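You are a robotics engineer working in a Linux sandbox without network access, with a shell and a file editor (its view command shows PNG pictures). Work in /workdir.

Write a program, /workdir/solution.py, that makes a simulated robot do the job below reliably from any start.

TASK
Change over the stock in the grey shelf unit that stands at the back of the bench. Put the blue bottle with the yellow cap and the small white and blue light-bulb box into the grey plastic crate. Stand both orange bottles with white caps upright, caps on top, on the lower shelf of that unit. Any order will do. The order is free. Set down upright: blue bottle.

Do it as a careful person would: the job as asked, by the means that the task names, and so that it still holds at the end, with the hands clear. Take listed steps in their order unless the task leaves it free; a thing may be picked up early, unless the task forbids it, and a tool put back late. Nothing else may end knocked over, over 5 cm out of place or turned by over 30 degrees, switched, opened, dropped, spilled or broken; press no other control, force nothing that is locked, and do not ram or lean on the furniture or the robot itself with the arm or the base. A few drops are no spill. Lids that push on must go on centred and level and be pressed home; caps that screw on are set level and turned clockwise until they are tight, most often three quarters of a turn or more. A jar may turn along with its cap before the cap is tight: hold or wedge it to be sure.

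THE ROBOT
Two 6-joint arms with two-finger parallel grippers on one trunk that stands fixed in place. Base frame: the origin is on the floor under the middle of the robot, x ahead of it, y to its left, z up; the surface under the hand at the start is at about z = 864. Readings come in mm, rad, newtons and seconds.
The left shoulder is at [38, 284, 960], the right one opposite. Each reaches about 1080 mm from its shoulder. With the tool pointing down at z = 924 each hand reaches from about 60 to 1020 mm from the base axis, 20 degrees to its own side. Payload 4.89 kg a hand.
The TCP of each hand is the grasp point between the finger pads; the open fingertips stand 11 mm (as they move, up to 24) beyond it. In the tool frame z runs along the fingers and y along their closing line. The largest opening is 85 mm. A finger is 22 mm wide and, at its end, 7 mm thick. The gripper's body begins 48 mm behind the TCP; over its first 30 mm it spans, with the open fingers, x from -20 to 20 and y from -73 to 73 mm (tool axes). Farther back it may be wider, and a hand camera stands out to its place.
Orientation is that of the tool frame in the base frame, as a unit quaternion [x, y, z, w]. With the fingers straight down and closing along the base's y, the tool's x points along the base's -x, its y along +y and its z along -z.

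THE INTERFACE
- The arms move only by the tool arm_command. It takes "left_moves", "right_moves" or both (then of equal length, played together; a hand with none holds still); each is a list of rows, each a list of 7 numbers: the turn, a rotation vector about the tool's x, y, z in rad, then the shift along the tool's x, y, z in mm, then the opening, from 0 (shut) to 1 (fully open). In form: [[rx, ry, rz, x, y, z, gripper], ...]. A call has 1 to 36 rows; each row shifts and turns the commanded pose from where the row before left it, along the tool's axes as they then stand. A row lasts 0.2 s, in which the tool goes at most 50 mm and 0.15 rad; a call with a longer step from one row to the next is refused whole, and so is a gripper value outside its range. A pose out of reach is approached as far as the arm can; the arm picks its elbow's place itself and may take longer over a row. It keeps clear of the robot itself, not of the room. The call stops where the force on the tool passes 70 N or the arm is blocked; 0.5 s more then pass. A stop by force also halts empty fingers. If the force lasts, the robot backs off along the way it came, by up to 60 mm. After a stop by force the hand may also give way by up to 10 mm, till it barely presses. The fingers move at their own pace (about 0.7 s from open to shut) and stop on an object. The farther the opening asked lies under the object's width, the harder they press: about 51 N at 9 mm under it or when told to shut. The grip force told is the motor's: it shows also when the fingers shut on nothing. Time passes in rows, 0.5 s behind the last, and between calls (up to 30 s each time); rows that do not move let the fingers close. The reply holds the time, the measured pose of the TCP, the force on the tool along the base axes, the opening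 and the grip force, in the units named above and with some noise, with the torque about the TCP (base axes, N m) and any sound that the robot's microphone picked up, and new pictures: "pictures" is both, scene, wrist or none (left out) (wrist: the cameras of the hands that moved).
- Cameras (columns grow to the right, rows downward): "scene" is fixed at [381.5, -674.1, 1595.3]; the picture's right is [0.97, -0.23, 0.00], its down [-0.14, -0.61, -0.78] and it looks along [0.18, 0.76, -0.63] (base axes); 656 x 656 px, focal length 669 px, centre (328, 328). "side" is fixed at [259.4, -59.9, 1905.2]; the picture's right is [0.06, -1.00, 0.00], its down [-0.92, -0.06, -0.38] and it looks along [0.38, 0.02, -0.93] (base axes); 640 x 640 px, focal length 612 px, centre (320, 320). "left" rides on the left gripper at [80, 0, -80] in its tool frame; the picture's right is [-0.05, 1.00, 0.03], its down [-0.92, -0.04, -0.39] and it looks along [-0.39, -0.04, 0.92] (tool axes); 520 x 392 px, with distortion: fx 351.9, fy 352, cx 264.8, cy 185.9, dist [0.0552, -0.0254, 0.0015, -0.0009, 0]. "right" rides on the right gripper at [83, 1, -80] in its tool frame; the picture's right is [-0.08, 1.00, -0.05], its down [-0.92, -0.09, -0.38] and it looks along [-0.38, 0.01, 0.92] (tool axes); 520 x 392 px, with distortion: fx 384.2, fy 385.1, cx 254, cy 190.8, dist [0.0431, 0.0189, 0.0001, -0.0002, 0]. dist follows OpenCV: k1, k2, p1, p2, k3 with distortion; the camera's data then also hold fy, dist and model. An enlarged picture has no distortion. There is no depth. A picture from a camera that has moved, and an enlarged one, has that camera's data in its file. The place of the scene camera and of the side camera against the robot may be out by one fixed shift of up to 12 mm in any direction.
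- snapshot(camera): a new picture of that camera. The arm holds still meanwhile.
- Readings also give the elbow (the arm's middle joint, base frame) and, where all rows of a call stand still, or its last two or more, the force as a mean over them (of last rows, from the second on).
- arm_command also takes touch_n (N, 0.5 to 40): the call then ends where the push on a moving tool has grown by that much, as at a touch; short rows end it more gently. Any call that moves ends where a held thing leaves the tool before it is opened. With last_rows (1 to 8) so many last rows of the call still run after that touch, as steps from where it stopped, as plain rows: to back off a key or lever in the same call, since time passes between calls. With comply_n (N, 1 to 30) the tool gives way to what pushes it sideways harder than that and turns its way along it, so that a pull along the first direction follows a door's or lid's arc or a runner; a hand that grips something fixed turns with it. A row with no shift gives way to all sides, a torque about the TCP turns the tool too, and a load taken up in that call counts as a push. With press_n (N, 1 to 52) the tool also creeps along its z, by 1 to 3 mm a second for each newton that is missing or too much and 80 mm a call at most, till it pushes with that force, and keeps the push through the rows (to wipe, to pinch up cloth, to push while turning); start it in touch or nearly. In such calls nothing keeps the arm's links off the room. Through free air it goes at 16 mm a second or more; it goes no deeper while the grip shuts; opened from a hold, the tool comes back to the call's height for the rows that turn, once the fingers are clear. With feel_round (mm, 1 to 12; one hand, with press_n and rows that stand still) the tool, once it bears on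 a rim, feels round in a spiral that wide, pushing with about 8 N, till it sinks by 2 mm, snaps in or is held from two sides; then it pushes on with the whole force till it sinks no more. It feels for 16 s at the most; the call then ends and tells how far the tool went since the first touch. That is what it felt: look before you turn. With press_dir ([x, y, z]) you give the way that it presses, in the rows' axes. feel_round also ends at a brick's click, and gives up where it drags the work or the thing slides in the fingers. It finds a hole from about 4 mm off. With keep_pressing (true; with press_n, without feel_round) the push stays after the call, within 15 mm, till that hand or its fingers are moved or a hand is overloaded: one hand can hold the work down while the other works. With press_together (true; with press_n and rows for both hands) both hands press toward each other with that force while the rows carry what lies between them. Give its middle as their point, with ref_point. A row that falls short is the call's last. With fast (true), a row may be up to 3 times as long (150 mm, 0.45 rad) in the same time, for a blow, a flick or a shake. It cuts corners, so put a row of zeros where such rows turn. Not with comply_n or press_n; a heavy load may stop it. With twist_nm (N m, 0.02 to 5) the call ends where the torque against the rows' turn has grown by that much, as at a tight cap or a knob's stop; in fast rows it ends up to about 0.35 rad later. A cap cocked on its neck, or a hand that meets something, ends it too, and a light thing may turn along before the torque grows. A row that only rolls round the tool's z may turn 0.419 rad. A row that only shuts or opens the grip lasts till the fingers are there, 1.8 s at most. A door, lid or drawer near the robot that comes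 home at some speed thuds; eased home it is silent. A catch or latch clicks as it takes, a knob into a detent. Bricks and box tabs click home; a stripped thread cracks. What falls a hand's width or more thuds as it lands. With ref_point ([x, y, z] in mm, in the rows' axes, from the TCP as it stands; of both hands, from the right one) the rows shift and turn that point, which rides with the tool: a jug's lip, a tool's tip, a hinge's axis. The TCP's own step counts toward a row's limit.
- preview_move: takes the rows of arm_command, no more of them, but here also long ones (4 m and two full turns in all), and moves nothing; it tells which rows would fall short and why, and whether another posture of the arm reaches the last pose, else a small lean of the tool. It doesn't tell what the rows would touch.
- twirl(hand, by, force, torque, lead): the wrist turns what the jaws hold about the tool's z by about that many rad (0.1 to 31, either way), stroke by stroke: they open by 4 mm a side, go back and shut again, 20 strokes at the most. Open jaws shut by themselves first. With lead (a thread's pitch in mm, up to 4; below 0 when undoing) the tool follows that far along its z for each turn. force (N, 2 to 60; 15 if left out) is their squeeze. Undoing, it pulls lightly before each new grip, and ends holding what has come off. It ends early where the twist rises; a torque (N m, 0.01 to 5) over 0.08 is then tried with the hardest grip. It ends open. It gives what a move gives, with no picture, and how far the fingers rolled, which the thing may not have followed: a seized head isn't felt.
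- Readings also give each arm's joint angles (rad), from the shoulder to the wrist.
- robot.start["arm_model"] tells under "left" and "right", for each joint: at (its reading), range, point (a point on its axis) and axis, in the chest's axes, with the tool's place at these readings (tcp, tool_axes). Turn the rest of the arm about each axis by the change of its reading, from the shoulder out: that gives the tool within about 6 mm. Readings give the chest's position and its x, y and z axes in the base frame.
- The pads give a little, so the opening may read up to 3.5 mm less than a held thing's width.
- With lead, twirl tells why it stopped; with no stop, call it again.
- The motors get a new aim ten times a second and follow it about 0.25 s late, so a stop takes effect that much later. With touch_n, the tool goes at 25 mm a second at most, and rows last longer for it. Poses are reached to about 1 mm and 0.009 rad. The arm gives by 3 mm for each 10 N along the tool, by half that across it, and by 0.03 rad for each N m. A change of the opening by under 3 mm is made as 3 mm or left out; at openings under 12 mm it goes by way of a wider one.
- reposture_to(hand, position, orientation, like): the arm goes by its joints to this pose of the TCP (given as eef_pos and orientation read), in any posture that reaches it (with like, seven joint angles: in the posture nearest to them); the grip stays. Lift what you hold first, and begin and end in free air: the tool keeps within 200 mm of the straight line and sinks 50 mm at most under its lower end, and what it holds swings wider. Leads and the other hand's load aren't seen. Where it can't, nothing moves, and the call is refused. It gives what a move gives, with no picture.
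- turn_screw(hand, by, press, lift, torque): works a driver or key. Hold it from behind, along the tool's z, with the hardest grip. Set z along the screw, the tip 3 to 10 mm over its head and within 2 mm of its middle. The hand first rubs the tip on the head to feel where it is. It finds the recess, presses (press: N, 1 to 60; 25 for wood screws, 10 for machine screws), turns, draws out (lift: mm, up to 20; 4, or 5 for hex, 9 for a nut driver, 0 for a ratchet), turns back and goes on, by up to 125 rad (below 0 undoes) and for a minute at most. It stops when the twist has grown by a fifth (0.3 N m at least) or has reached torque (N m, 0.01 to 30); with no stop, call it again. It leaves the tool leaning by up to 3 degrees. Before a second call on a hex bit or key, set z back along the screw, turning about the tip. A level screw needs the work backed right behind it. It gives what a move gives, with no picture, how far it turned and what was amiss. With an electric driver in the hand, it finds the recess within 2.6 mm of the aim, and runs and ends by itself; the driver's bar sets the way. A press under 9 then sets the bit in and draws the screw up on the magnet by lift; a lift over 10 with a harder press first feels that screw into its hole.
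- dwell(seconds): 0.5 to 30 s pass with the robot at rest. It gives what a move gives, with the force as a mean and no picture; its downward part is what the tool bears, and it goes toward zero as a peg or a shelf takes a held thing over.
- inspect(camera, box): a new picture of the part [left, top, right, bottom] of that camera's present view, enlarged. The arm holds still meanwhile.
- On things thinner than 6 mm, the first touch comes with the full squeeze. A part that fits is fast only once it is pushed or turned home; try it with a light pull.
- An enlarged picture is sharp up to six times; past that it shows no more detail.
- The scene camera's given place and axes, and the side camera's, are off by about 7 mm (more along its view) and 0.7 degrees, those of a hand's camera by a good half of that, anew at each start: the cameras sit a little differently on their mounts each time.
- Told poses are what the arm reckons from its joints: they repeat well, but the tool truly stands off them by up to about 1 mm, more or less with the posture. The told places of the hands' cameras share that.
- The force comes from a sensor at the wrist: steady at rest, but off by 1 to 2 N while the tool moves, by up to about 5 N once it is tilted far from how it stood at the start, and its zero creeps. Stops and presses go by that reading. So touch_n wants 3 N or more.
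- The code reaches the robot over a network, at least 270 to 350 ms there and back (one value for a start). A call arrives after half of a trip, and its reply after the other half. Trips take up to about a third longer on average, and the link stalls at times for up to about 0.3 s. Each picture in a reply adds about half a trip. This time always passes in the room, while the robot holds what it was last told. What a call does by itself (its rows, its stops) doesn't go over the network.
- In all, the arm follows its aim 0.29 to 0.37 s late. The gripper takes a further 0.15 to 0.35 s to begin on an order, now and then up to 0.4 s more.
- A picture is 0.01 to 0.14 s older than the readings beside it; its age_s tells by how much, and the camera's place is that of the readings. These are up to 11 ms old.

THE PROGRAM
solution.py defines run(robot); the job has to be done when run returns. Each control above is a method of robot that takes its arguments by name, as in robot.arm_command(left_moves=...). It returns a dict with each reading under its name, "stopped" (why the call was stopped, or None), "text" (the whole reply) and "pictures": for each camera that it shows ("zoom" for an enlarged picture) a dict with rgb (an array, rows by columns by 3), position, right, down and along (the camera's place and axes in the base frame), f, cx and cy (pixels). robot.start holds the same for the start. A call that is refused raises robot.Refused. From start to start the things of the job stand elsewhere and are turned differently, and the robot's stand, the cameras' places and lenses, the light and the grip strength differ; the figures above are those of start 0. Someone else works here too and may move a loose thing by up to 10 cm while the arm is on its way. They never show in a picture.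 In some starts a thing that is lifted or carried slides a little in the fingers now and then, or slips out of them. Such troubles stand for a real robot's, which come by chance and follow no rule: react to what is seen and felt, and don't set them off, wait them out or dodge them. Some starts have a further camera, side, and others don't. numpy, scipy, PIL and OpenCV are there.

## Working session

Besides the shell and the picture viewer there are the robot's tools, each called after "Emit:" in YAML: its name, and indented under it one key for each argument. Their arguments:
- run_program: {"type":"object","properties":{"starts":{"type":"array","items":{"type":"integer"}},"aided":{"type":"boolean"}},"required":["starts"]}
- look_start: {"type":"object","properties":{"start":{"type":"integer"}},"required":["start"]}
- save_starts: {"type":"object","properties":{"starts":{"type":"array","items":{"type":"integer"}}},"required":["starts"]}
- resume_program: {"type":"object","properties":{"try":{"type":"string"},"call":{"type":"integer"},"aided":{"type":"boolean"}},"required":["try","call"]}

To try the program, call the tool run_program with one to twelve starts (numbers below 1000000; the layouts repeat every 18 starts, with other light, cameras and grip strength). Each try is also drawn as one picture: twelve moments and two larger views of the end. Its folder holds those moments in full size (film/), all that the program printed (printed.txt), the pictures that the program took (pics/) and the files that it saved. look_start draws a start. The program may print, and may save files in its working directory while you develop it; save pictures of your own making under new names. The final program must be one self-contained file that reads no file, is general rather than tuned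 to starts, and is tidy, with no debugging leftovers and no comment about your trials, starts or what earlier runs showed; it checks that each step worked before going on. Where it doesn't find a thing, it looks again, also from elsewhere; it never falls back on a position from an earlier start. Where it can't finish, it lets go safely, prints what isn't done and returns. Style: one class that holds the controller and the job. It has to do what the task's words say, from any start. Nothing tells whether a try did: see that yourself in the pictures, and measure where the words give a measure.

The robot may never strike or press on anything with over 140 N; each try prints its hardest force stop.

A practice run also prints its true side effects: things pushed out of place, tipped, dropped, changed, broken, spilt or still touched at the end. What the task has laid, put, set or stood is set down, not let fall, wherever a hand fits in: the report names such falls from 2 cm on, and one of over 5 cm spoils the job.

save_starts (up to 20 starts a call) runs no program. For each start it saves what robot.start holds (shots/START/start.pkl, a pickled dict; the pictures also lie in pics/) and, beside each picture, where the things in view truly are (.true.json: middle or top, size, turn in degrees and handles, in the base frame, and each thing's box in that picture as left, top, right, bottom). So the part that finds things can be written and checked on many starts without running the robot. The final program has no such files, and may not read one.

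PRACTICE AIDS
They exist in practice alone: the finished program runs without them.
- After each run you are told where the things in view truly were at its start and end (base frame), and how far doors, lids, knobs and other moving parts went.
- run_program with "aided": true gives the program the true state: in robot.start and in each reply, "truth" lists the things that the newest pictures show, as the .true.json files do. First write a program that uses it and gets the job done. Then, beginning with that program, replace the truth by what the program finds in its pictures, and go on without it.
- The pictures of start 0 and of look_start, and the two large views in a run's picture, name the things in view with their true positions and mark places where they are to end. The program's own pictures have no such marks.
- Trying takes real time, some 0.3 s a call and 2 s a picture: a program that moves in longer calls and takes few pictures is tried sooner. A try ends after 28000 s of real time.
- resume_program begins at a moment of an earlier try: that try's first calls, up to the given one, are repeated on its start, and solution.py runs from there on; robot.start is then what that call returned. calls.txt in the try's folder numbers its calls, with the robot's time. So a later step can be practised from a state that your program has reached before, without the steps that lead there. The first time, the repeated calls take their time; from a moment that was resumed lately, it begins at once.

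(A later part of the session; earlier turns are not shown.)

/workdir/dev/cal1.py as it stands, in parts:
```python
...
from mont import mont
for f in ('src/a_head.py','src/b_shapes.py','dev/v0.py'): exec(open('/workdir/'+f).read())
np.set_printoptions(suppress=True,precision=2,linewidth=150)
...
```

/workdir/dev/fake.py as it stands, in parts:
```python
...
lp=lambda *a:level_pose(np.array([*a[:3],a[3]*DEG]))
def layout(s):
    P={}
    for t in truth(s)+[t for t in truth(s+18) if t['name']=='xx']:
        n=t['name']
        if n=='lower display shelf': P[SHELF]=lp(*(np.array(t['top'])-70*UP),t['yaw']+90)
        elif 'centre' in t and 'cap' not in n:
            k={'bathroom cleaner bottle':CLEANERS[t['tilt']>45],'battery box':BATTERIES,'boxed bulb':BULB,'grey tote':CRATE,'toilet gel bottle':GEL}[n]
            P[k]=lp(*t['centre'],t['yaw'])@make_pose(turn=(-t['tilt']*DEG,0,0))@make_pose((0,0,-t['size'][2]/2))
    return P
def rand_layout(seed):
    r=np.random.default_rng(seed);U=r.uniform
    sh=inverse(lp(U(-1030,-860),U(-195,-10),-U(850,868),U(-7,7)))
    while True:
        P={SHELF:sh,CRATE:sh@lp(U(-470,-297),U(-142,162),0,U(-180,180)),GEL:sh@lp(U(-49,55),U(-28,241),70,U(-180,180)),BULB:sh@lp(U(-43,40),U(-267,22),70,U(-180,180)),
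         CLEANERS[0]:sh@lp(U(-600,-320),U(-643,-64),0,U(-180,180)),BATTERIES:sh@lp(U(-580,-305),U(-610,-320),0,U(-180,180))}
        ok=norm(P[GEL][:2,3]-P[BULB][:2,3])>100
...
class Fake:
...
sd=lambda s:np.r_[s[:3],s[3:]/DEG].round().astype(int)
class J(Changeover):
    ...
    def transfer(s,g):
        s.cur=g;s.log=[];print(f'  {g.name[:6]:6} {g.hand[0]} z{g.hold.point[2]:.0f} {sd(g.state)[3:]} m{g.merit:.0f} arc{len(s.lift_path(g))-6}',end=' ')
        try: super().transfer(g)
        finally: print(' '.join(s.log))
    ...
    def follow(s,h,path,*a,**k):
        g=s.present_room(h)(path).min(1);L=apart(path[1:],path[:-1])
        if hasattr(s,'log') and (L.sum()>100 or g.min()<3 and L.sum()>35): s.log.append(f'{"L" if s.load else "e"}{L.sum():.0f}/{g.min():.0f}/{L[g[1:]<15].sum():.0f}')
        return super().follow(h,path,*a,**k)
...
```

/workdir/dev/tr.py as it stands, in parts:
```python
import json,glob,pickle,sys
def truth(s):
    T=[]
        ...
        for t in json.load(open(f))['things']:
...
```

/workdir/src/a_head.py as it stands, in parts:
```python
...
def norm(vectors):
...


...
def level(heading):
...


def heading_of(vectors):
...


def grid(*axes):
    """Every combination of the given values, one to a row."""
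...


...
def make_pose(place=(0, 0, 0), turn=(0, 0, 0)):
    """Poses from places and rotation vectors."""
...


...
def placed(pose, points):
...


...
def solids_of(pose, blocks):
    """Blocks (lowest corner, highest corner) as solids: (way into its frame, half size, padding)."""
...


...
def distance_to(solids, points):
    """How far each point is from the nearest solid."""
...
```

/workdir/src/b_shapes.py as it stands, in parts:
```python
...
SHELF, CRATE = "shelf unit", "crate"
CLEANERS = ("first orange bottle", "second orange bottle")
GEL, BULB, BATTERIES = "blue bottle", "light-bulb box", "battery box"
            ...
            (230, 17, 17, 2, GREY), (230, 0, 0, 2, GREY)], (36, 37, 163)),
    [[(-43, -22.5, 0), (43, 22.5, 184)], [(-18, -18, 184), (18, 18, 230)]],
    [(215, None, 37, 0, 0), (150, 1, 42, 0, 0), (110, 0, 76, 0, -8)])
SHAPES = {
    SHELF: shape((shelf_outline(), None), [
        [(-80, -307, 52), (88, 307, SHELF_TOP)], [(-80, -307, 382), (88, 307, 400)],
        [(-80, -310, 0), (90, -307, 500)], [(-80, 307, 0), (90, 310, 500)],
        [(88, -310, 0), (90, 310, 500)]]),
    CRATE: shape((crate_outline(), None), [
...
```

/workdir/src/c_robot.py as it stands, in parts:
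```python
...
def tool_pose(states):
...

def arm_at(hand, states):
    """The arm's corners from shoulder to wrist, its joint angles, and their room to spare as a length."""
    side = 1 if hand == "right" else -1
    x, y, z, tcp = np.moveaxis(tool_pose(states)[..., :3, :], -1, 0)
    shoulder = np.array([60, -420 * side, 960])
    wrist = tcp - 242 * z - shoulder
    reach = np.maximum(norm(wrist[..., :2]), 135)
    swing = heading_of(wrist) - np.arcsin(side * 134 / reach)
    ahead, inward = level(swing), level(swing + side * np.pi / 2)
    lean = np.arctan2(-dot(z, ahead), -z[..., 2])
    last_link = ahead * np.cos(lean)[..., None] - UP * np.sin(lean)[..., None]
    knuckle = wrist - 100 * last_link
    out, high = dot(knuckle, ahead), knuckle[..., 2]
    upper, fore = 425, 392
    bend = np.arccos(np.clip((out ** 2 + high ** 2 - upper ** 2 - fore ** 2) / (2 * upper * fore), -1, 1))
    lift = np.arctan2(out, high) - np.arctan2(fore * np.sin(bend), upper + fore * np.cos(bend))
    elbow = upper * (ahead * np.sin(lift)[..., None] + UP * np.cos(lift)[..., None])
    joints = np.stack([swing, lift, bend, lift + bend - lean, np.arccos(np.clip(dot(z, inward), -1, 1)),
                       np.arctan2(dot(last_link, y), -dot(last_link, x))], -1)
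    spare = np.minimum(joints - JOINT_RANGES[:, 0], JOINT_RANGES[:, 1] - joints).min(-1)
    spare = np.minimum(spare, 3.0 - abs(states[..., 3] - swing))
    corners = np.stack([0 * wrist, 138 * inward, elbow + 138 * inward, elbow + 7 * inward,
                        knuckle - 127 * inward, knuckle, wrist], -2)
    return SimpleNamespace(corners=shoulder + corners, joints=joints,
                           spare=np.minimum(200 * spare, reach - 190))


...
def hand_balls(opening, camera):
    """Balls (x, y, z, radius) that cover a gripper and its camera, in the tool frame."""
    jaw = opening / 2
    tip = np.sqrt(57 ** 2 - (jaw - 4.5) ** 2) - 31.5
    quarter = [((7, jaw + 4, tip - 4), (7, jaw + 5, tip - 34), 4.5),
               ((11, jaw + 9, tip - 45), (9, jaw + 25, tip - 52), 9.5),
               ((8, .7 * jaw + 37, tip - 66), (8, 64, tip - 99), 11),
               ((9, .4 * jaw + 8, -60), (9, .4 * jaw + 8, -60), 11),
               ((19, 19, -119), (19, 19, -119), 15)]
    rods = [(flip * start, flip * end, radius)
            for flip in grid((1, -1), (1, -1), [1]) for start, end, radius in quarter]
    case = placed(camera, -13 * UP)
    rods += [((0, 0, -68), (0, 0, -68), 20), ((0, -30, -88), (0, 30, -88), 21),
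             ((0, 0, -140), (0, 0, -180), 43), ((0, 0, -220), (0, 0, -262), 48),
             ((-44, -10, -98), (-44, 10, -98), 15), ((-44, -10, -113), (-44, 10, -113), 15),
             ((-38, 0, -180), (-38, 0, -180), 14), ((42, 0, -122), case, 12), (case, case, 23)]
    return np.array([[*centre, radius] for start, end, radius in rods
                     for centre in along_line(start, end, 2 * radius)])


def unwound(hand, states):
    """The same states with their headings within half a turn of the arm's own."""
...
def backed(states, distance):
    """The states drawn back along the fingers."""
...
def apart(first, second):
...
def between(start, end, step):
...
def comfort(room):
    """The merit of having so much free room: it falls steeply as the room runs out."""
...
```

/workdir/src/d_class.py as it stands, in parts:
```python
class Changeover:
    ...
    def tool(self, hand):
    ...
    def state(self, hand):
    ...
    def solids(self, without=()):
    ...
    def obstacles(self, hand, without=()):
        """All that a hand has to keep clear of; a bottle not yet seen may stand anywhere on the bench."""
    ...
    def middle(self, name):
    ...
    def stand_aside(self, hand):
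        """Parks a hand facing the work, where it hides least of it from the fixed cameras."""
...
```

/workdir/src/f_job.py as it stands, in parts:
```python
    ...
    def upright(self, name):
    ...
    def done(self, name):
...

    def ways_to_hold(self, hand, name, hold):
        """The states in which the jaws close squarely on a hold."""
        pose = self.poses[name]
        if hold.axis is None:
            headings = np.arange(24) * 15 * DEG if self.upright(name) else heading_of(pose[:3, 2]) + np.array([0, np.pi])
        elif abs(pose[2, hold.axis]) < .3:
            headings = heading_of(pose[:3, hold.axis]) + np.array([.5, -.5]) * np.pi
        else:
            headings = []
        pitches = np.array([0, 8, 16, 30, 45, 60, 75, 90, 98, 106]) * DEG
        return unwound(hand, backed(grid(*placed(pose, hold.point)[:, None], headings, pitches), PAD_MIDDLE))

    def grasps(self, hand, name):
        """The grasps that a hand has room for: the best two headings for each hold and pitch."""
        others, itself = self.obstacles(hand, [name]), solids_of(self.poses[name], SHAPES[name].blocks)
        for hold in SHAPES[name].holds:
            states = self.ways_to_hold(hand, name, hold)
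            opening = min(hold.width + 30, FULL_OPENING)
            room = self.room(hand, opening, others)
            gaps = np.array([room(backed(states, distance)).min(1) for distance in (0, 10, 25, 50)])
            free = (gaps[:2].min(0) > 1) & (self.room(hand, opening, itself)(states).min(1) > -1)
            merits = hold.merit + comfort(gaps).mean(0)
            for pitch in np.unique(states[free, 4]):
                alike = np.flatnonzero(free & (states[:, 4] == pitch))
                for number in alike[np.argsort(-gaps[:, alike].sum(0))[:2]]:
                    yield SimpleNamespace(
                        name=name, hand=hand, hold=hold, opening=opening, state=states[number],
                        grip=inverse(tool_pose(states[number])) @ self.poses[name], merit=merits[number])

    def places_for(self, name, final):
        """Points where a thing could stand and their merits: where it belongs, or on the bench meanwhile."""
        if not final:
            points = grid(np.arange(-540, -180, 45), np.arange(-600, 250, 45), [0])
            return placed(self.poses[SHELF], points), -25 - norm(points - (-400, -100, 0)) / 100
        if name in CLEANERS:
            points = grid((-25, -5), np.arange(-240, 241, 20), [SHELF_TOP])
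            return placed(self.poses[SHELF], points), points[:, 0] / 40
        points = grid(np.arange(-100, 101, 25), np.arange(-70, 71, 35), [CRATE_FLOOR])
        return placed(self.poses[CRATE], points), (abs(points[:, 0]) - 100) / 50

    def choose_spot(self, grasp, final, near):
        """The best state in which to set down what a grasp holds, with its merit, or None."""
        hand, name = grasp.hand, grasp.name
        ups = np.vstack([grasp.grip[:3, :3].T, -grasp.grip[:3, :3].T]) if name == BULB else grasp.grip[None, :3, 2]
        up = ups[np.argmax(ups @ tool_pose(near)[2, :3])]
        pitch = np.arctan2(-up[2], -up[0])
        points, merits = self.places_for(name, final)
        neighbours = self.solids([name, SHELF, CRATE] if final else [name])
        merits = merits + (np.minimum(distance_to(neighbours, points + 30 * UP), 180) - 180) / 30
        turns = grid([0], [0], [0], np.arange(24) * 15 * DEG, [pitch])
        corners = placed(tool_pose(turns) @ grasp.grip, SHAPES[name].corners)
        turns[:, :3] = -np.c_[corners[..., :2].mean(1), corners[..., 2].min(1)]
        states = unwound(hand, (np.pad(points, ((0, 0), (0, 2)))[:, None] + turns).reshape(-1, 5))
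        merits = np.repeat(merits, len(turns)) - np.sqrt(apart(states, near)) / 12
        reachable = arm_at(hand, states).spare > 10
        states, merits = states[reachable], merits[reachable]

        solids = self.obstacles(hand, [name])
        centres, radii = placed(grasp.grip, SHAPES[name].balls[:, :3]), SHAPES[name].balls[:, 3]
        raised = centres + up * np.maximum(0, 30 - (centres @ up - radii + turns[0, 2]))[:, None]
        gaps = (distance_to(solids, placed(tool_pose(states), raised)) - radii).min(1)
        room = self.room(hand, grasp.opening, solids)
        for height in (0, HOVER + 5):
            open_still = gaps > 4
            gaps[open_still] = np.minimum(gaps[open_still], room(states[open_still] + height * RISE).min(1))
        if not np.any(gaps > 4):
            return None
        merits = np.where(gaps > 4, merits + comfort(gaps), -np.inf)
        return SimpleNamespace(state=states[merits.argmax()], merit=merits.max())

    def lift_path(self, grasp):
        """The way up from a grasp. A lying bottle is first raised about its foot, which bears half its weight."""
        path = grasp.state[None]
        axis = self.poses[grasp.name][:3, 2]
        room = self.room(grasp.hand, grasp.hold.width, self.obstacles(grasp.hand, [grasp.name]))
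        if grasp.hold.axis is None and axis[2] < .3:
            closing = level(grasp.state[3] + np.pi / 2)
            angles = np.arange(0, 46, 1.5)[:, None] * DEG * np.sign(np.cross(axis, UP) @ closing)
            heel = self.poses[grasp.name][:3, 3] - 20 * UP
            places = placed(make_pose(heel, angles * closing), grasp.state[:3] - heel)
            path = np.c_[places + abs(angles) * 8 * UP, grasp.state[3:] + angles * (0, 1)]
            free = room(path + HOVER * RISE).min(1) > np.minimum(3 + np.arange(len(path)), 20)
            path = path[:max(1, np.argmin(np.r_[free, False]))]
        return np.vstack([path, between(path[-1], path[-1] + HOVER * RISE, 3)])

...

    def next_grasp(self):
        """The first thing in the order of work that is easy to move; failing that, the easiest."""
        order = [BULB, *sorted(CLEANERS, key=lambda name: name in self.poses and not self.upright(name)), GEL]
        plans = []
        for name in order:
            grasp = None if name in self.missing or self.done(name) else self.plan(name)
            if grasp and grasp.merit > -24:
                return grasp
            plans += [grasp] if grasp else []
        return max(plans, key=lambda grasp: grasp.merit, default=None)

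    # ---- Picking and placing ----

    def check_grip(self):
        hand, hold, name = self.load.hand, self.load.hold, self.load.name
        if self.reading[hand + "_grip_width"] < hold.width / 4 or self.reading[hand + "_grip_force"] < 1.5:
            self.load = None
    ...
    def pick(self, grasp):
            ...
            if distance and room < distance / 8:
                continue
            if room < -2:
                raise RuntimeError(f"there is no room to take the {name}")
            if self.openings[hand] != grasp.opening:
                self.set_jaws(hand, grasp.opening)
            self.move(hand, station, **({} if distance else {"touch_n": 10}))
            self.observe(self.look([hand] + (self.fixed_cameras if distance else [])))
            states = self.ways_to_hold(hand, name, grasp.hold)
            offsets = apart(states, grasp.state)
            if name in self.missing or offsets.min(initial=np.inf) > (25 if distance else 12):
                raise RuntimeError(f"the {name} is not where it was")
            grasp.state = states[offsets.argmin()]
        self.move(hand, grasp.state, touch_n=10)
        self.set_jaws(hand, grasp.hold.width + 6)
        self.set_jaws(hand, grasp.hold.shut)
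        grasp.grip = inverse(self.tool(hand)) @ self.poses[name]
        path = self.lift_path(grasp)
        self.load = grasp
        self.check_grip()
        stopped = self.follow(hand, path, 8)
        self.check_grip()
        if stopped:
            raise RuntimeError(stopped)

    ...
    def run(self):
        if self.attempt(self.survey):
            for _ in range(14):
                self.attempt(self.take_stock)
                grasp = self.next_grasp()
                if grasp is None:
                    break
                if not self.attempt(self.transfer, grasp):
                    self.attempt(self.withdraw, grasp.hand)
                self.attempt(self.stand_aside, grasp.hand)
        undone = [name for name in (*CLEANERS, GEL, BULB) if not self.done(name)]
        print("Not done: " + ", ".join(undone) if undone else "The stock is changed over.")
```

```bash
cd /workdir && python3 - <<'E'
import re
p='src/b_shapes.py';s=open(p).read()
s=s.replace("[[(-43, -22.5, 0), (43, 22.5, 184)], [(-18, -18, 184), (18, 18, 230)]],","[[(-43, -22.5, 0), (43, 22.5, 55)], [(-40, -21, 55), (40, 21, 176)],\n     [(-34, -19, 152), (34, 19, 189)], [(-18, -18, 189), (18, 18, 230)]],")
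open(p,'w').write(s)
p='src/f_job.py';s=open(p).read()
s=s.replace("(states).min(1) > -1)","(states).min(1) > 1.5)")
open(p,'w').write(s)
E
cat > /tmp/d.py <<'E'
import sys;sys.path.insert(0,'/workdir/dev')
from fake import *
n=int(sys.argv[1]);name=[CLEANERS[0],CLEANERS[1],GEL,BULB][int(sys.argv[2])]
F=Fake(n if n<100 else n%12);j=F.job=J(F);j.poses=layout(n) if n<100 else rand_layout(n);j.missing=set()
for k in sys.argv[3:]: j.poses.pop([CLEANERS[0],CLEANERS[1],GEL,BULB][int(k)])
for h in HANDS: j.stand_aside(h);print(sd(j.state(h)))
for k,p in j.poses.items(): q=inverse(j.poses[SHELF])@p;print(k,q[:3,3],round(heading_of(q[:3,0])/DEG),len(SHAPES[k].balls))
for h in HANDS:
  for g in j.grasps(h,name):
    sp=j.choose_spot(g,True,g.state);L=j.lift_path(g)
    room=j.room(h,g.hold.width,j.obstacles(h,[name]),g)
    print(h,g.hold.point[2],sd(g.state),round(g.merit),sp and (sd(sp.state),round(sp.merit)),len(L),room(L[-1:]).min().round())
E
export OMP_NUM_THREADS=1 OPENBLAS_NUM_THREADS=1; python3 /tmp/d.py 0 1
```

```text
[ 381  803 1230  -73   55]
[ 436 -557 1400   72   55]
second orange bottle [-476.3  -95.4   35. ] -77 106
first orange bottle [-407.8 -425.2    0. ] -92 106
battery box [-525.  -426.1    0. ] -90 26
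light-bulb box [ -29.8 -166.7   70.5] -20 31
crate [-378.5  -19.2    0. ] 13 640
shelf unit [0. 0. 0.] 0 1620
blue bottle [22.1  1.8 70. ] 148 77
```

```bash
cd /workdir && python3 - <<'E'
p='src/b_shapes.py';s=open(p).read()
s=s.replace("154","155").replace("124,","125,")
open(p,'w').write(s)
p='src/c_robot.py';s=open(p).read()
s=s.replace("((8, .7 * jaw + 37, tip - 66), (8, 64, tip - 99), 11)","((8, .7 * jaw + 36, tip - 67), (8, 61, tip - 98), 10)")
open(p,'w').write(s)
p='src/f_job.py';s=open(p).read()
a=s.index("    def ways_to_hold");b=s.index("    def grasps")
s=s[:a]+'''    def ways_to_hold(self, hand, name, hold):
        """The states in which the jaws close squarely on a hold. They may draw a lying bottle's cap aside."""
        pose = self.poses[name]
        headings, offsets = [], [0]
        if hold.axis is None and self.upright(name):
            headings = np.arange(24) * 15 * DEG
        elif hold.axis is None:
            headings, offsets = heading_of(pose[:3, 2]) + np.array([0, np.pi]), [0, 6, -6]
        elif abs(pose[2, hold.axis]) < .3:
            headings = heading_of(pose[:3, hold.axis]) + np.array([.5, -.5]) * np.pi
        heading, pitch, offset = grid(headings, np.array([0, 8, 16, 30, 45, 60, 75, 90, 98, 106]) * DEG, offsets).T
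        places = placed(pose, hold.point) + level(heading + np.pi / 2) * offset[:, None]
        return unwound(hand, backed(np.c_[places, heading, pitch], PAD_MIDDLE))

'''+s[b:]
open(p,'w').write(s)
E
export OMP_NUM_THREADS=1 OPENBLAS_NUM_THREADS=1; python3 /tmp/d.py 0 1 | tail -n +10;  (python3 dev/fake.py 0 1 2 3 4 5 6 7 8 > /tmp/a.txt 2>&1 &  python3 dev/fake.py 9 10 11 12 13 14 15 16 17 > /tmp/b.txt 2>&1; wait); cat /tmp/a.txt /tmp/b.txt
```

```text
left 215.0 [597  70 904  16  75] -9 (array([ 844,  330, 1148,    0,  -15]), -6) 36 14.0
left 215.0 [ 600   70  904 -164   75] -9 None 36 14.0
left 215.0 [598  70 904  16  90] -8 (array([ 844,  330, 1149,    0,    0]), -6) 36 14.0
left 215.0 [ 598   70  904 -164   90] -8 None 36 14.0
left 215.0 [ 598   70  904 -164   98] -8 None 36 14.0
left 215.0 [599  70 904  16  98] -9 (array([ 822,  328, 1150,   15,    8]), -7) 36 14.0
left 215.0 [ 597   70  904 -164  106] -9 (array([ 819,  364, 1148, -135, -164]), -8) 36 14.0
left 215.0 [ 599   64  904 -164  106] -18 (array([ 823,  360, 1148, -135, -164]), -9) 36 14.0
right 215.0 [597  70 904  16  75] -9 (array([ 856,   48, 1148,   30,  -15]), -21) 36 14.0
right 215.0 [600  70 904 196  75] -9 None 36 14.0
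right 215.0 [598  70 904  16  90] -8 (array([ 856,   48, 1149,   30,    0]), -12) 36 14.0
right 215.0 [598  70 904 196  90] -8 None 36 14.0
right 215.0 [598  70 904 196  98] -8 None 36 14.0
right 215.0 [599  70 904  16  98] -9 (array([ 823,  286, 1150,   30,    8]), -9) 36 14.0
right 215.0 [597  70 904 196 106] -9 None 34 16.0
right 215.0 [599  64 904 196 106] -18 None 32 17.0
== 0 
  light- l z85 [-17  45] m-14 arc1 e968/32/0 L541/12/8 L163/11/10 -> [105  45] [50 70 11] e120/11/48
  first  r z150 [-89  30] m-9 arc0 e857/30/0 L397/11/0 L175/11/15 -> [-30  30] [  -5 -220   69] e120/5/55
  second l z215 [16 90] m-14 arc30 e931/30/0 L275/-0/275 L419/14/0 L167/11/25 -> [0 0] [ -5 200  69] e120/9/40
  blue b l z184 [ 0 16] m-11 arc0 e1042/30/0 L718/11/15 L152/11/10 -> [-135   16] [-75 -70  11]
The stock is changed over.
   cpu 8 robot 195
Traceback (most recent call last):
  File "/workdir/dev/fake.py", line 68, in <module>
    F=Fake(n if n<100 else n%12);j=F.job=J(F);j.P=layout(n) if n<100 else rand_layout(n);t=time.time();print('==',n,[k for k in SHAPES if k not in j.P] or '')
                                                  ~~~~~~^^^
  File "/workdir/dev/fake.py", line 12, in layout
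    k={'bathroom cleaner bottle':CLEANERS[t['tilt']>45],'battery box':BATTERIES,'boxed bulb':BULB,'grey tote':CRATE,'toilet gel bottle':GEL}[n]
                                          ~^^^^^^^^
KeyError: 'tilt'
== 9 ['battery box']
  first  l z215 [0 0] m-9 arc0 e1200/22/0 L716/11/0 L143/11/20 -> [0 0] [ -5 200  69] e120/11/30
  second l z215 [-39  90] m-19 arc30 e933/47/0 L275/-2/275 L398/13/0 L153/11/19 -> [-15   0] [ -25 -240   69]
  blue b l z184 [15 16] m-9 arc0 e1038/49/0 L344/11/0 L167/11/11 -> [30 16] [-75  35  11] e130/9/29
Not done: light-bulb box
   cpu 6 robot 154
== 10 ['crate']
Traceback (most recent call last):
  File "/workdir/dev/fake.py", line 72, in <module>
    j.run();print(f'   cpu {time.time()-t:.0f} robot {F.t:.0f}')
    ~~~~~^^
  File "all", line 874, in run
  File "all", line 751, in next_grasp
  File "all", line 638, in done
KeyError: 'crate'
```

```bash
cd /workdir && python3 - <<'E'
p='src/c_robot.py';s=open(p).read()
s=s.replace("    spare = np.minimum(spare, 3.0 - abs(states[..., 3] - swing))\n","    spare = np.min([spare, 3.0 - abs(states[..., 3] - swing), 1.5 - abs(states[..., 4] - 1.2)], 0)\n")
open(p,'w').write(s)
p='dev/fake.py';s=open(p).read()
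s=s.replace("def layout(s):\n    P={}\n    for t in truth(s)+[t for t in truth(s+18) if t['name']=='xx']:\n        n=t['name']\n","def layout(s):\n    P=layout1(s);Q=layout1(s+18)\n    for k in Q: P.setdefault(k,P[SHELF]@inverse(Q[SHELF])@Q[k])\n    L=lp(0,-52,35,-90)@make_pose(turn=(-np.pi/2,0,0))@make_pose((0,0,-113))\n    if CRATE not in P: P[CRATE]=P[CLEANERS[1]]@inverse(L)\n    P.setdefault(CLEANERS[1],P[CRATE]@L)\n    return P\ndef layout1(s):\n    P={}\n    for t in truth(s):\n        n=t['name']\n        if 'yaw' not in t:\n            if 'bulb' not in n: continue\n            c=np.array(t['corners']);c=c[c[:,2]<c[:,2].mean()];d=c[1:]-c[0];t=dict(t,yaw=heading_of(d[norm(d).argmin()])/DEG,tilt=0,size=[60,60,115])\n")
open(p,'w').write(s)
E
grep -h -o '{"name": "boxed bulb[^}]*}' shots/1/pics/*.true.json | head -1
export OMP_NUM_THREADS=1 OPENBLAS_NUM_THREADS=1; (python3 dev/fake.py 1 2 3 4 5 6 7 8 > /tmp/a.txt 2>&1 &  python3 dev/fake.py 9 10 11 12 13 14 15 16 17 > /tmp/b.txt 2>&1; wait); cat /tmp/a.txt /tmp/b.txt
```

```text
{"name": "boxed bulb", "centre": [938.0, 21.0, 982.0], "size": [60.0, 60.0, 115.0], "yaw": 108.0, "tilt": 0, "foot_top_z": [925.0, 1040.0], "box": [91, 358, 128, 402]}
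== 1 
  light- r z85 [18 45] m-15 arc1 e720/33/0 L420/10/0 L146/11/8 -> [30 45] [-50  70  11] e120/11/50
  first  r z150 [24 16] m-10 arc0 e662/32/0 L297/9/8 L162/11/17 -> [-15  16] [  -5 -220   69] e120/9/55
  blue b r z184 [30 16] m-15 arc0 e777/61/0 L345/11/0 L161/11/8 -> [30 16] [75 70 11] e120/8/29
  second l z215 [-47  98] m-20 arc3 e924/24/0 L38/-2/38 L789/7/10 L140/11/14 -> [0 8] [-25 200  69] e120/9/40
The stock is changed over.
   cpu 8 robot 172
== 2 
  light- l z85 [-35  45] m-15 arc1 e1153/30/0 L641/10/0 L165/11/10 -> [120  45] [50 70 11]
  first  l z150 [ 2 30] m-9 arc0 e1202/15/10 L761/11/0 -> [ 0 30] [ -5 -60  69] e120/5/55
  second l z215 [28 90] m-16 arc30 e1150/33/0 L275/-2/275 L443/14/0 L160/11/15 -> [-45   0] [ -25 -220   69]
  blue b l z184 [ 0 16] m-18 arc0 e1054/31/0 L783/5/7 L154/11/10 -> [-150   16] [-100  -35   11]
The stock is changed over.
   cpu 8 robot 213
== 3 ['battery box']
  light- r z85 [ 9 45] m-15 arc1 e1011/14/13 L460/10/6 L150/11/10 -> [105  45] [50 70 11] e120/11/48
  first  r z150 [49 30] m-10 arc0 e317/52/0 L478/10/0 L168/11/23 -> [ 0 30] [  -5 -160   69] e120/5/55
  second r z215 [11 90] m-13 arc30 e1189/32/0 L275/-0/275 L275/14/0 L319/11/5 -> [30  0] [-25  20  69] e120/9/40
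  blue b l z184 [30 16] m-10 arc0 e1092/29/0 L340/10/7 L161/11/10 -> [ 0 16] [-100  -35   11] e120/12/34
The stock is changed over.
   cpu 8 robot 191
== 4 
  light- l z85 [51 45] m-16 arc0 e837/14/9 L376/10/7 L158/11/8 -> [105  45] [50 70 11] e120/11/50
  first  r z150 [65 30] m-9 arc0 e464/59/0 L419/11/15 L179/11/23 -> [15 30] [  -5 -120   69] e120/5/53
  second l z215 [21 90] m-15 arc30 e579/44/0 L275/-2/275 L283/13/0 L141/11/15 -> [45  0] [-5 60 69]
  blue b l z184 [45 16] m-12 arc0 e602/48/0 L686/11/15 L139/11/10 -> [-90  16] [-75 -35  11] e120/9/29
The stock is changed over.
   cpu 10 robot 172
Traceback (most recent call last):
  File "/workdir/dev/fake.py", line 78, in <module>
    F=Fake(n if n<100 else n%12);j=F.job=J(F);j.P=layout(n) if n<100 else rand_layout(n);t=time.time();print('==',n,[k for k in SHAPES if k not in j.P] or '')
                                                  ~~~~~~^^^
  File "/workdir/dev/fake.py", line 7, in layout
    P=layout1(s);Q=layout1(s+18)
  File "/workdir/dev/fake.py", line 22, in layout1
    k={'bathroom cleaner bottle':CLEANERS[t['tilt']>45],'battery box':BATTERIES,'boxed bulb':BULB,'grey tote':CRATE,'toilet gel bottle':GEL}[n]
      ~~~~~~~~~~~~~~~~~~~~~~~~~~~~~~~~~~~~~~~~~~~~~~~~~~~~~~~~~~~~~~~~~~~~~~~~~~~~~~~~~~~~~~~~~~~~~~~~~~~~~~~~~~~~~~~~~~~~~~~~~~~~~~~~~~~~~~^^^
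KeyError: 'price labeller'
== 9 
  first  l z215 [0 0] m-9 arc0 e1227/22/0 L599/11/0 L159/11/25 -> [0 0] [ -5 200  69] e120/11/30
  second l z215 [-39  90] m-19 arc30 e934/42/0 L275/-2/275 L398/13/0 L153/11/19 -> [-15   0] [ -25 -240   69]
  blue b l z184 [15 16] m-9 arc0 e1041/44/0 L344/11/0 L167/11/11 -> [30 16] [-75  35  11] e130/9/30
Not done: light-bulb box
   cpu 6 robot 153
== 10 
  first  l z150 [-82  30] m-9 arc0 e720/59/0 L288/11/8 L161/11/11 -> [-30  30] [  -5 -200   69] e120/5/53
  second l z215 [-10  90] m-17 arc30 e681/58/0 L275/-0/275 L481/13/0 L155/11/24 -> [-15   0] [ -5 -80  69] e125/9/40
  blue b l z184 [ 0 16] m-9 arc0 e593/39/0 L602/11/7 L167/11/10 -> [-120   16] [-100  -35   11] e120/11/35
  light- l z85 [-14  45] m-14 arc1 e625/35/0 L232/12/0 L166/11/8 -> [-45  45] [75  0 11] e120/11/48
The stock is changed over.
   cpu 8 robot 170
== 11 ['battery box']
  light- l z85 [-44  45] m-15 arc0 e605/16/0 L388/10/5 L170/11/11 -> [-120   45] [-50  70  11] e120/11/48
  first  l z150 [-21  30] m-9 arc0 e776/49/0 L362/11/8 L161/11/20 -> [-15  30] [  -5 -220   69] e120/5/53
  second l z215 [146  90] m-14 arc30 e921/49/0 L275/-0/275 L723/13/0 L154/11/24 -> [0 0] [-5  0 69]
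  blue b l z184 [30 16] m-11 arc0 e591/62/0 L323/11/0 L162/11/7 -> [45 16] [ 75 -35  11] e116/9/29
The stock is changed over.
   cpu 9 robot 174
== 12 ['battery box']
  light- l z85 [ 0 45] m-15 arc1 e503/14/5 L473/12/8 L145/11/10 -> [105  45] [50 70 11] e120/11/50
  first  l z215 [30  0] m-9 arc0 e886/24/0 L779/11/0 L156/11/33 -> [45  0] [ -5 200  69]
  second l z215 [17 90] m-15 arc30 e581/54/0 L275/-0/275 L749/13/0 -> [60  0] [ -25 -200   69] e125/9/40
  blue b l z184 [45 16] m-56 arc0 e466/60/0 L862/-3/19 L158/11/5 -> [165  16] [-75   0  11] e125/12/35
The stock is changed over.
   cpu 9 robot 177
== 13 ['battery box']
  light- l z85 [-11  45] m-14 arc1 e1102/32/0 L368/10/4 L161/11/5 -> [-60  45] [-50  70  11] e120/11/48
  first  r z215 [-15   0] m-9 arc0 e884/21/0 L351/11/8 L151/11/22 -> [0 0] [  -5 -180   69]
  second l z215 [-144   90] m-16 arc30 e1086/33/0 L275/-0/275 L934/13/0 L163/11/22 -> [30  0] [-25 220  69]
  blue b l z184 [ 0 30] m-10 arc0 e961/40/0 L514/11/0 L162/11/10 -> [-60  30] [100 -35  11] e120/13/38
The stock is changed over.
   cpu 6 robot 199
== 14 
  light- l z85 [-48  30] m-18 arc0 e1145/31/0 L444/10/14 L172/11/5 -> [-90  30] [100  35  11] e110/10/50
  first  r z150 [-29  30] m-8 arc0 e755/35/0 L182/11/8 L169/11/23 -> [-30  30] [  -5 -220   69] e120/5/53
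  blue b l z184 [ 0 16] m-14 arc0 e1088/32/0 L561/11/0 L158/11/8 -> [-105   16] [-75  70  11]
Not done: second orange bottle
   cpu 5 robot 135
Traceback (most recent call last):
  File "/workdir/dev/fake.py", line 78, in <module>
    F=Fake(n if n<100 else n%12);j=F.job=J(F);j.P=layout(n) if n<100 else rand_layout(n);t=time.time();print('==',n,[k for k in SHAPES if k not in j.P] or '')
                                                  ~~~~~~^^^
  File "/workdir/dev/fake.py", line 8, in layout
    for k in Q: P.setdefault(k,P[SHELF]@inverse(Q[SHELF])@Q[k])
                               ~^^^^^^^
KeyError: 'shelf unit'
```

```bash
cd /workdir && python3 - <<'E'
p='dev/fake.py';s=open(p).read()
s=s.replace("elif 'centre' in t and 'cap' not in n:","elif 'centre' in t and 'cap' not in n and n[:4] in('bath','batt','boxe','grey','toil'):")
s=s.replace("    for k in Q: P.setdefault(k,P[SHELF]@inverse(Q[SHELF])@Q[k])","    c=[k for k in SHAPES if k in P and k in Q][0]\n    for k in Q: P.setdefault(k,P[c]@inverse(Q[c])@Q[k])")
open(p,'w').write(s)
E
export OMP_NUM_THREADS=1 OPENBLAS_NUM_THREADS=1; python3 /tmp/d.py 9 3; python3 /tmp/d.py 14 1;  python3 /tmp/d.py 12 2 3 1
```

```text
[ 129  814 1230  -50   55]
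[ 530 -591 1230   74   55]
second orange bottle [-514.3   42.1   34. ] -132 106
first orange bottle [-373.4 -341.9    0. ] 79 106
light-bulb box [  13.  -153.9   69.5] -114 31
crate [-395.3    4.7    0. ] -42 640
shelf unit [0. 0. 0.] 0 1620
blue bottle [ -8.1 -20.6  70. ] 45 77
battery box [-479.7 -478.6   -0. ] -90 26
left 85.0 [ 987   27 1020  -21   45] -20 (array([654, 183, 963,  45,  45]), -10) 7 8.0
[ 129  814 1230  -52   55]
[ 530 -591 1400   74   55]
second orange bottle [-505.3  163.9   34. ] 172 106
first orange bottle [-322. -267.    0.] 151 106
battery box [-483. -391.    0.] -90 26
light-bulb box [   1.  -232.    69.5] -138 31
crate [-469.   45.    0.] -98 640
shelf unit [0. 0. 0.] 0 1620
blue bottle [-12.  -1.  70.] 3 77
left 215.0 [438  74 903 -98  75] -9 None 36 14.0
left 215.0 [438  72 903  82  75] -9 None 36 14.0
left 215.0 [438  73 903 -98  90] -8 (array([ 957,  329, 1149,    0,    0]), -6) 36 14.0
left 215.0 [438  73 903  82  90] -8 None 36 14.0
left 215.0 [438  74 903  82  98] -9 None 36 14.0
left 215.0 [438  72 903 -98  98] -10 (array([ 937,  329, 1150,    0,    8]), -6) 36 14.0
left 215.0 [438  75 903  82 106] -9 None 34 15.0
left 215.0 [432  75 903  82 106] -20 None 34 15.0
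right 215.0 [438  74 903 -98  75] -9 None 27 18.0
right 215.0 [438  72 903  82  75] -9 None 36 14.0
right 215.0 [438  73 903 -98  90] -8 (array([ 955,   46, 1149,   30,    0]), -17) 32 17.0
right 215.0 [438  73 903  82  90] -8 None 32 17.0
right 215.0 [438  74 903  82  98] -9 None 29 18.0
right 215.0 [438  72 903 -98  98] -10 (array([ 935,   46, 1150,   30,    8]), -19) 34 15.0
right 215.0 [438  75 903  82 106] -9 None 27 18.0
right 215.0 [432  75 903  82 106] -20 None 27 18.0
[ 381  803 1400    0   55]
[ 436 -557 1230   86   55]
first orange bottle [-458.8 -373.1    0. ] -87 106
crate [-306.5   -2.7    0. ] -30 640
shelf unit [-0. -0.  0.] 0 1620
blue bottle [ 59.9 -27.6  70. ] -104 77
left 184.0 [ 700 1013 1119   45    8] -5 (array([ 480,  783, 1061,  -30,    8]), -6) 6 -3.0
left 184.0 [ 702 1013 1119   60    8] -7 (array([ 525,  724, 1061,  -45,    8]), -6) 6 -3.0
left 184.0 [ 701 1014 1119   45   16] -5 (array([ 499,  817, 1061,  105,   16]), -5) 6 -3.0
left 184.0 [ 702 1013 1119   60   16] -7 (array([ 499,  817, 1061,  105,   16]), -5) 6 -3.0
left 95.0 [ 700 1015 1032   33   30] -14 (array([504, 789, 974, -15,  30]), -5) 6 -3.0
left 95.0 [ 701 1015 1033   33   45] -23 (array([528, 794, 975,  15,  45]), -5) 6 -3.0
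```

```bash
cd /workdir && python3 - <<'E'
p='src/f_job.py';s=open(p).read()
a=s.index("    def ways_to_hold");b=s.index("    def places_for")
s=s[:a]+'''    def ways_to_hold(self, hand, name, hold):
        """The states in which the jaws close squarely on a hold."""
        pose = self.poses[name]
        if hold.axis is None and self.upright(name):
            headings = np.arange(24) * 15 * DEG
        elif hold.axis is None:
            headings = heading_of(pose[:3, 2]) + np.array([0, np.pi])
        elif abs(pose[2, hold.axis]) < .3:
            headings = heading_of(pose[:3, hold.axis]) + np.array([.5, -.5]) * np.pi
        else:
            headings = []
        pitches = np.array([0, 8, 16, 30, 38, 45, 60, 75, 90, 98, 106]) * DEG
        return unwound(hand, backed(grid(*placed(pose, hold.point)[:, None], headings, pitches), PAD_MIDDLE))

    def grasps(self, hand, name):
        """The grasps that a hand has room for: the best three for each hold and pitch.

        In a tight place the hand may come a little to one side or turned; its jaws then set the thing straight."""
        others, itself = self.obstacles(hand, [name]), solids_of(self.poses[name], SHAPES[name].blocks)
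        skews = np.array([(0, 0, 0), (6, 0, -1), (-6, 0, -1), (0, 14 * DEG, -3), (0, -14 * DEG, -3)])
        for hold in SHAPES[name].holds:
            squares = np.repeat(self.ways_to_hold(hand, name, hold), len(skews), 0)
            aside, turn, merits = np.resize(skews, (len(squares), 3)).T
            states = squares + np.c_[aside[:, None] * level(squares[:, 3] + np.pi / 2), turn, 0 * turn]
            opening = min(hold.width + 30, FULL_OPENING)
            room = self.room(hand, opening, others)
            gaps = np.array([room(backed(states, distance)).min(1) for distance in (0, 20, 50)])
            free = (gaps[0] > 2) & (self.room(hand, opening, itself)(states).min(1) > 1.5)
            merits = merits + hold.merit + np.average(comfort(gaps), 0, (3, 2, 1)) + gaps.sum(0) / 500
            for pitch in np.unique(states[free, 4]):
                alike = np.flatnonzero(free & (states[:, 4] == pitch))
                for best in alike[np.argsort(-merits[alike])[:3]]:
                    yield SimpleNamespace(
                        name=name, hand=hand, hold=hold, opening=opening, merit=merits[best], state=states[best],
                        square=squares[best], grip=inverse(tool_pose(squares[best])) @ self.poses[name])

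'''+s[b:]
s=s.replace('''        neighbours = self.solids([name, SHELF, CRATE] if final else [name])
        merits = merits + (np.minimum(distance_to(neighbours, points + 30 * UP), 180) - 180) / 30
''','''        for other, pose in self.poses.items():
            if other != name and not (final and other in (SHELF, CRATE)):
                distance = distance_to(solids_of(pose, SHAPES[other].blocks), points + 30 * UP)
                merits -= np.maximum(160 - distance, 0) / (6 if other in self.to_do() else 25)
''')
s=s.replace("np.repeat(merits, len(turns)) - np.sqrt(apart(states, near)) / 12","np.repeat(merits, len(turns)) - apart(states, near) / 200 + (apart(states, near) < 12)")
s=s.replace('''        return np.vstack([path, between(path[-1], path[-1] + HOVER * RISE, 3)])''','''        ends = path[-1] + grid((0, -4, 4), (0, -4, 4), [HOVER], [0], [0])
        gaps = self.room(grasp.hand, grasp.hold.width, solids, grasp)(ends).min(1)
        return np.vstack([path, between(path[-1], ends[np.minimum(gaps, HOVER - 2).argmax()], 3)])''')
s=s.replace('''        room = self.room(grasp.hand, grasp.hold.width, self.obstacles(grasp.hand, [grasp.name]))
        if grasp.hold''','''        solids = self.obstacles(grasp.hand, [grasp.name])
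        if grasp.hold''')
s=s.replace('''            free = room(path + HOVER * RISE).min(1) > np.minimum(3 + np.arange(len(path)), 20)
''','''            gaps = self.room(grasp.hand, grasp.hold.width, solids)(path).min(1)
            free = gaps > np.minimum(np.arange(len(path)), 20)
''')
s=s.replace('''    def ways_to_hold''','''    def to_do(self):
        """What is not yet in place, in the order of work: the crate is cleared first and the shelf filled last."""
        lying = [name for name in CLEANERS if name in self.poses and not self.upright(name)]
        return [name for name in dict.fromkeys([*lying, BULB, GEL, *CLEANERS]) if not self.done(name)]

    def ways_to_hold''')
a=s.index("    def next_grasp");b=s.index("    # ---- Picking")
s=s[:a]+'''    def next_grasp(self):
        """The first thing to do that is easy; failing that the easiest, or else a neighbour that is in the way."""
        waiting = [name for name in self.to_do() if name not in self.missing]
        neighbours = [name for name in STOCK if self.done(name)
                      and any(norm(self.middle(name) - self.middle(other)) < 170 for other in waiting)]
        for names in (waiting, neighbours):
            plans = []
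            for grasp in filter(None, map(self.plan, names)):
                if grasp.merit > -22:
                    return grasp
                plans.append(grasp)
            if plans:
                return max(plans, key=lambda grasp: grasp.merit)
        return None

'''+s[b:]
s=s.replace('''            states = self.ways_to_hold(hand, name, grasp.hold)
            offsets = apart(states, grasp.state)''','''            squares = self.ways_to_hold(hand, name, grasp.hold)
            offsets = apart(squares, grasp.square)''')
s=s.replace('''            grasp.state = states[offsets.argmin()]
''','''            shift = squares[offsets.argmin()] - grasp.square
            grasp.state, grasp.square = grasp.state + shift, grasp.square + shift
''')
s=s.replace("grasp.grip = inverse(self.tool(hand)) @ self.poses[name]","grasp.grip = inverse(tool_pose(grasp.square)) @ self.poses[name]")
s=s.replace('''        undone = [name for name in (*CLEANERS, GEL, BULB) if not self.done(name)]
        print("Not done: " + ", ".join(undone) if undone else''','''        print("Not done: " + ", ".join(self.to_do()) if self.to_do() else''')
open(p,'w').write(s)
p='src/b_shapes.py';s=open(p).read()
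s=s.replace("BENCH = ","STOCK = (*CLEANERS, GEL, BULB)\nBENCH = ")
open(p,'w').write(s)
p='dev/fake.py';s=open(p).read()
s=s.replace("arc{len(s.lift_path(g))-6}'","{sd(g.state-g.square)[:4] if (g.state!=g.square).any() else \"\"} arc{len(s.lift_path(g))-6}'")
s=s.replace("(L.sum()>100 or g.min()<3 and L.sum()>35)","(L.sum()>1500 or s.load and L.sum()>800 or g.min()<4 and L.sum()>35 and a!=(8,))")
open(p,'w').write(s)
E
export OMP_NUM_THREADS=1 OPENBLAS_NUM_THREADS=1; (python3 dev/fake.py 0 1 2 3 4 5 6 7 8 > /tmp/a.txt 2>&1 &  python3 dev/fake.py 9 10 11 12 13 14 15 16 17 > /tmp/b.txt 2>&1; wait); cat /tmp/a.txt /tmp/b.txt | grep -v "changed over" | sed 's/arc[01] //; s/  */ /g'
```

```text
== 0 
 second l z215 [16 90] m-15 [-2 6 0 0] arc30 -> [0 0] [ -5 200 69]
 light- r z85 [-17 45] m-8 -> [-15 45] [ 75 -35 11]
 blue b l z184 [15 16] m-10 -> [-15 16] [-100 35 11]
 first r z150 [-89 30] m-9 -> [-30 30] [ -5 -220 69]
 cpu 8 robot 184
== 1 
 second l z215 [-47 90] m-21 [-4 -4 0 0] arc31 -> [0 0] [ -5 200 69]
 light- r z85 [18 45] m-10 -> [ 0 45] [50 35 11]
 blue b r z184 [45 16] m-12 -> [15 16] [-75 -70 11]
 first r z215 [30 0] m-9 -> [0 0] [ -5 -120 69]
 cpu 7 robot 182
== 2 
 first r z150 [ 2 16] m-20 -> [-45 16] [ -5 -240 69]
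 light- l z85 [-35 45] m-25 -> [75 45] [100 70 11]
 second r z215 [28 90] m-20 [-3 5 0 0] arc30 -> [0 0] [ -5 -20 69]
 blue b l z184 [ 0 16] m-13 -> [-60 16] [-75 -35 11]
 cpu 14 robot 206
== 3 ['battery box']
 second r z215 [11 90] m-15 [-1 6 0 0] arc30 -> [-15 0] [ -5 -180 69]
 light- r z85 [ 9 38] m-9 -> [-30 38] [ 75 -35 11]
 blue b r z184 [30 16] m-10 -> [ 0 16] [-100 35 11]
 first r z150 [49 30] m-11 -> [30 30] [-5 40 69]
 cpu 7 robot 186
== 4 
 second l z215 [21 90] m-21 [-2 6 0 0] arc30 -> [15 0] [-5 80 69]
 light- l z85 [51 38] m-9 -> [60 38] [75 35 11]
 blue b l z184 [30 16] m-12 -> [-90 16] [-75 -35 11]
 first r z150 [65 30] m-9 -> [ 0 30] [ -5 -180 69]
 cpu 11 robot 170
== 5 
 second l z215 [145 90] m-16 [-3 -5 0 0] arc26 L820/16/0 -> [0 0] [ -5 -200 69]
 light- l z85 [28 45] m-9 -> [15 45] [-75 -35 11]
 blue b l z184 [ 0 16] m-17 -> [-120 16] [100 35 11]
 first r z150 [59 30] m-11 -> [30 30] [-5 20 69]
 cpu 9 robot 199
== 6 ['battery box']
 second l z215 [-11 90] m-16 [1 6 0 0] arc30 -> [-45 0] [ -25 -200 69]
 light- l z85 [-5 45] m-8 -> [ 0 45] [75 0 11]
 first r z215 [0 8] m-11 -> [0 8] [-25 -40 69]
 blue b l z102 [-37 38] m-33 [-4 -5 0 0] L733/3/25 -> [-135 38] [-75 -35 11]
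 cpu 12 robot 198
== 7 
 second l z215 [-88 90] m-17 [6 0 0 0] arc30 -> [-30 0] [ -25 -240 69]
 light- l z58 [36 38] m-11 -> [45 38] [-75 35 11]
 blue b l z184 [ 0 30] m-10 -> [ 0 30] [ 75 -35 11]
 first r z150 [73 30] m-10 -> [30 30] [ -5 -20 69]
 cpu 14 robot 176
== 8 
 second l z215 [-117 98] m-18 [ 5 -3 0 0] arc30 -> [-15 8] [-25 180 69]
 blue b r z184 [15 16] m-10 -> [30 16] [100 -35 11]
 first r z215 [-15 8] m-10 -> [0 8] [-25 -60 69]
Not done: light-bulb box
 cpu 7 robot 159
== 9 
 second l z215 [-39 90] m-15 [4 5 0 0] arc30 -> [0 0] [ -5 200 69]
 light- l z85 [-21 45] m-19 [-2 -6 0 0] -> [ 0 45] [75 35 11]
 blue b l z184 [30 16] m-11 -> [45 16] [-100 35 11]
 first r z215 [0 0] m-9 -> [0 0] [ -5 -180 69]
 cpu 7 robot 190
== 10 
 second l z215 [-10 90] m-15 [1 6 0 0] arc30 -> [-30 0] [ -25 -180 69]
 light- l z85 [ 0 38] m-18 [ 0 0 0 14] -> [45 38] [75 35 11]
 blue b l z184 [ 0 16] m-11 -> [-120 16] [-100 -35 11]
 first l z215 [0 8] m-10 -> [0 8] [-25 80 69]
 cpu 11 robot 177
== 11 ['battery box']
 first l z150 [-21 30] m-20 -> [-30 30] [ -5 -240 69]
 blue b l z184 [45 16] m-23 -> [30 16] [75 70 11]
 second l z215 [146 90] m-16 [-3 -5 0 0] arc30 -> [30 0] [ -5 120 69]
 light- l z85 [-44 38] m-11 -> [-60 38] [-100 0 11]
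 cpu 14 robot 171
== 12 ['battery box']
 second l z215 [17 90] m-15 [-2 6 0 0] arc30 -> [45 0] [ -5 180 69]
 light- l z85 [ 0 38] m-8 -> [ 0 38] [75 0 11]
 first l z150 [-40 30] m-9 -> [15 30] [ -5 -220 69]
 blue b l z184 [30 8] m-28 [ 3 -5 0 0] -> [0 8] [-100 35 11]
 cpu 10 robot 165
== 13 ['battery box']
 first r z150 [-86 38] m-16 e50/4/50 -> [-30 38] [ -25 -240 69] e120/4/58
 blue b l z184 [ 0 30] m-22 -> [30 30] [-75 70 11]
 second l z215 [-144 90] m-17 [ 4 -5 0 0] arc30 -> [-30 0] [-25 120 69]
 light- l z85 [-11 45] m-13 L812/10/0 -> [-150 45] [100 -35 11]
 cpu 13 robot 206
== 14 
 second l z215 [-98 90] m-17 [ 6 -1 0 0] arc30 -> [0 0] [ -5 200 69]
 light- l z85 [-48 30] m-10 -> [-75 30] [75 0 11]
 blue b l z184 [15 16] m-10 -> [ 0 16] [-100 35 11]
 first r z150 [-29 30] m-8 -> [-30 30] [ -5 -220 69]
 cpu 8 robot 180
== 15 
 second r z215 [-46 90] m-16 [4 4 0 0] arc30 -> [-15 0] [ -5 -220 69]
 light- l z85 [-52 45] m-9 -> [-45 45] [75 0 11]
 blue b l z184 [15 16] m-10 -> [-60 16] [-100 -35 11]
 first l z150 [11 30] m-10 -> [-15 30] [-5 0 69]
 cpu 8 robot 182
== 16 ['battery box']
 second l z215 [150 90] m-17 [-3 -5 0 0] arc30 -> [0 0] [ -5 200 69]
 light- r z85 [-11 38] m-11 [-1 -6 0 0] -> [-15 38] [-75 0 11]
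 blue b l z184 [15 16] m-11 -> [105 16] [100 -35 11]
 first l z215 [-45 0] m-10 -> [0 0] [ -5 -200 69]
 cpu 9 robot 195
== 17 
 second r z215 [25 90] m-22 [-3 5 0 0] arc30 -> [-15 0] [ -5 -240 69]
 light- l z85 [-27 45] m-9 -> [-30 45] [ 75 -35 11]
 blue b l z184 [-15 16] m-11 -> [-120 16] [-100 0 11]
 first r z150 [81 30] m-10 -> [30 30] [ -5 -20 69]
 cpu 8 robot 173
```

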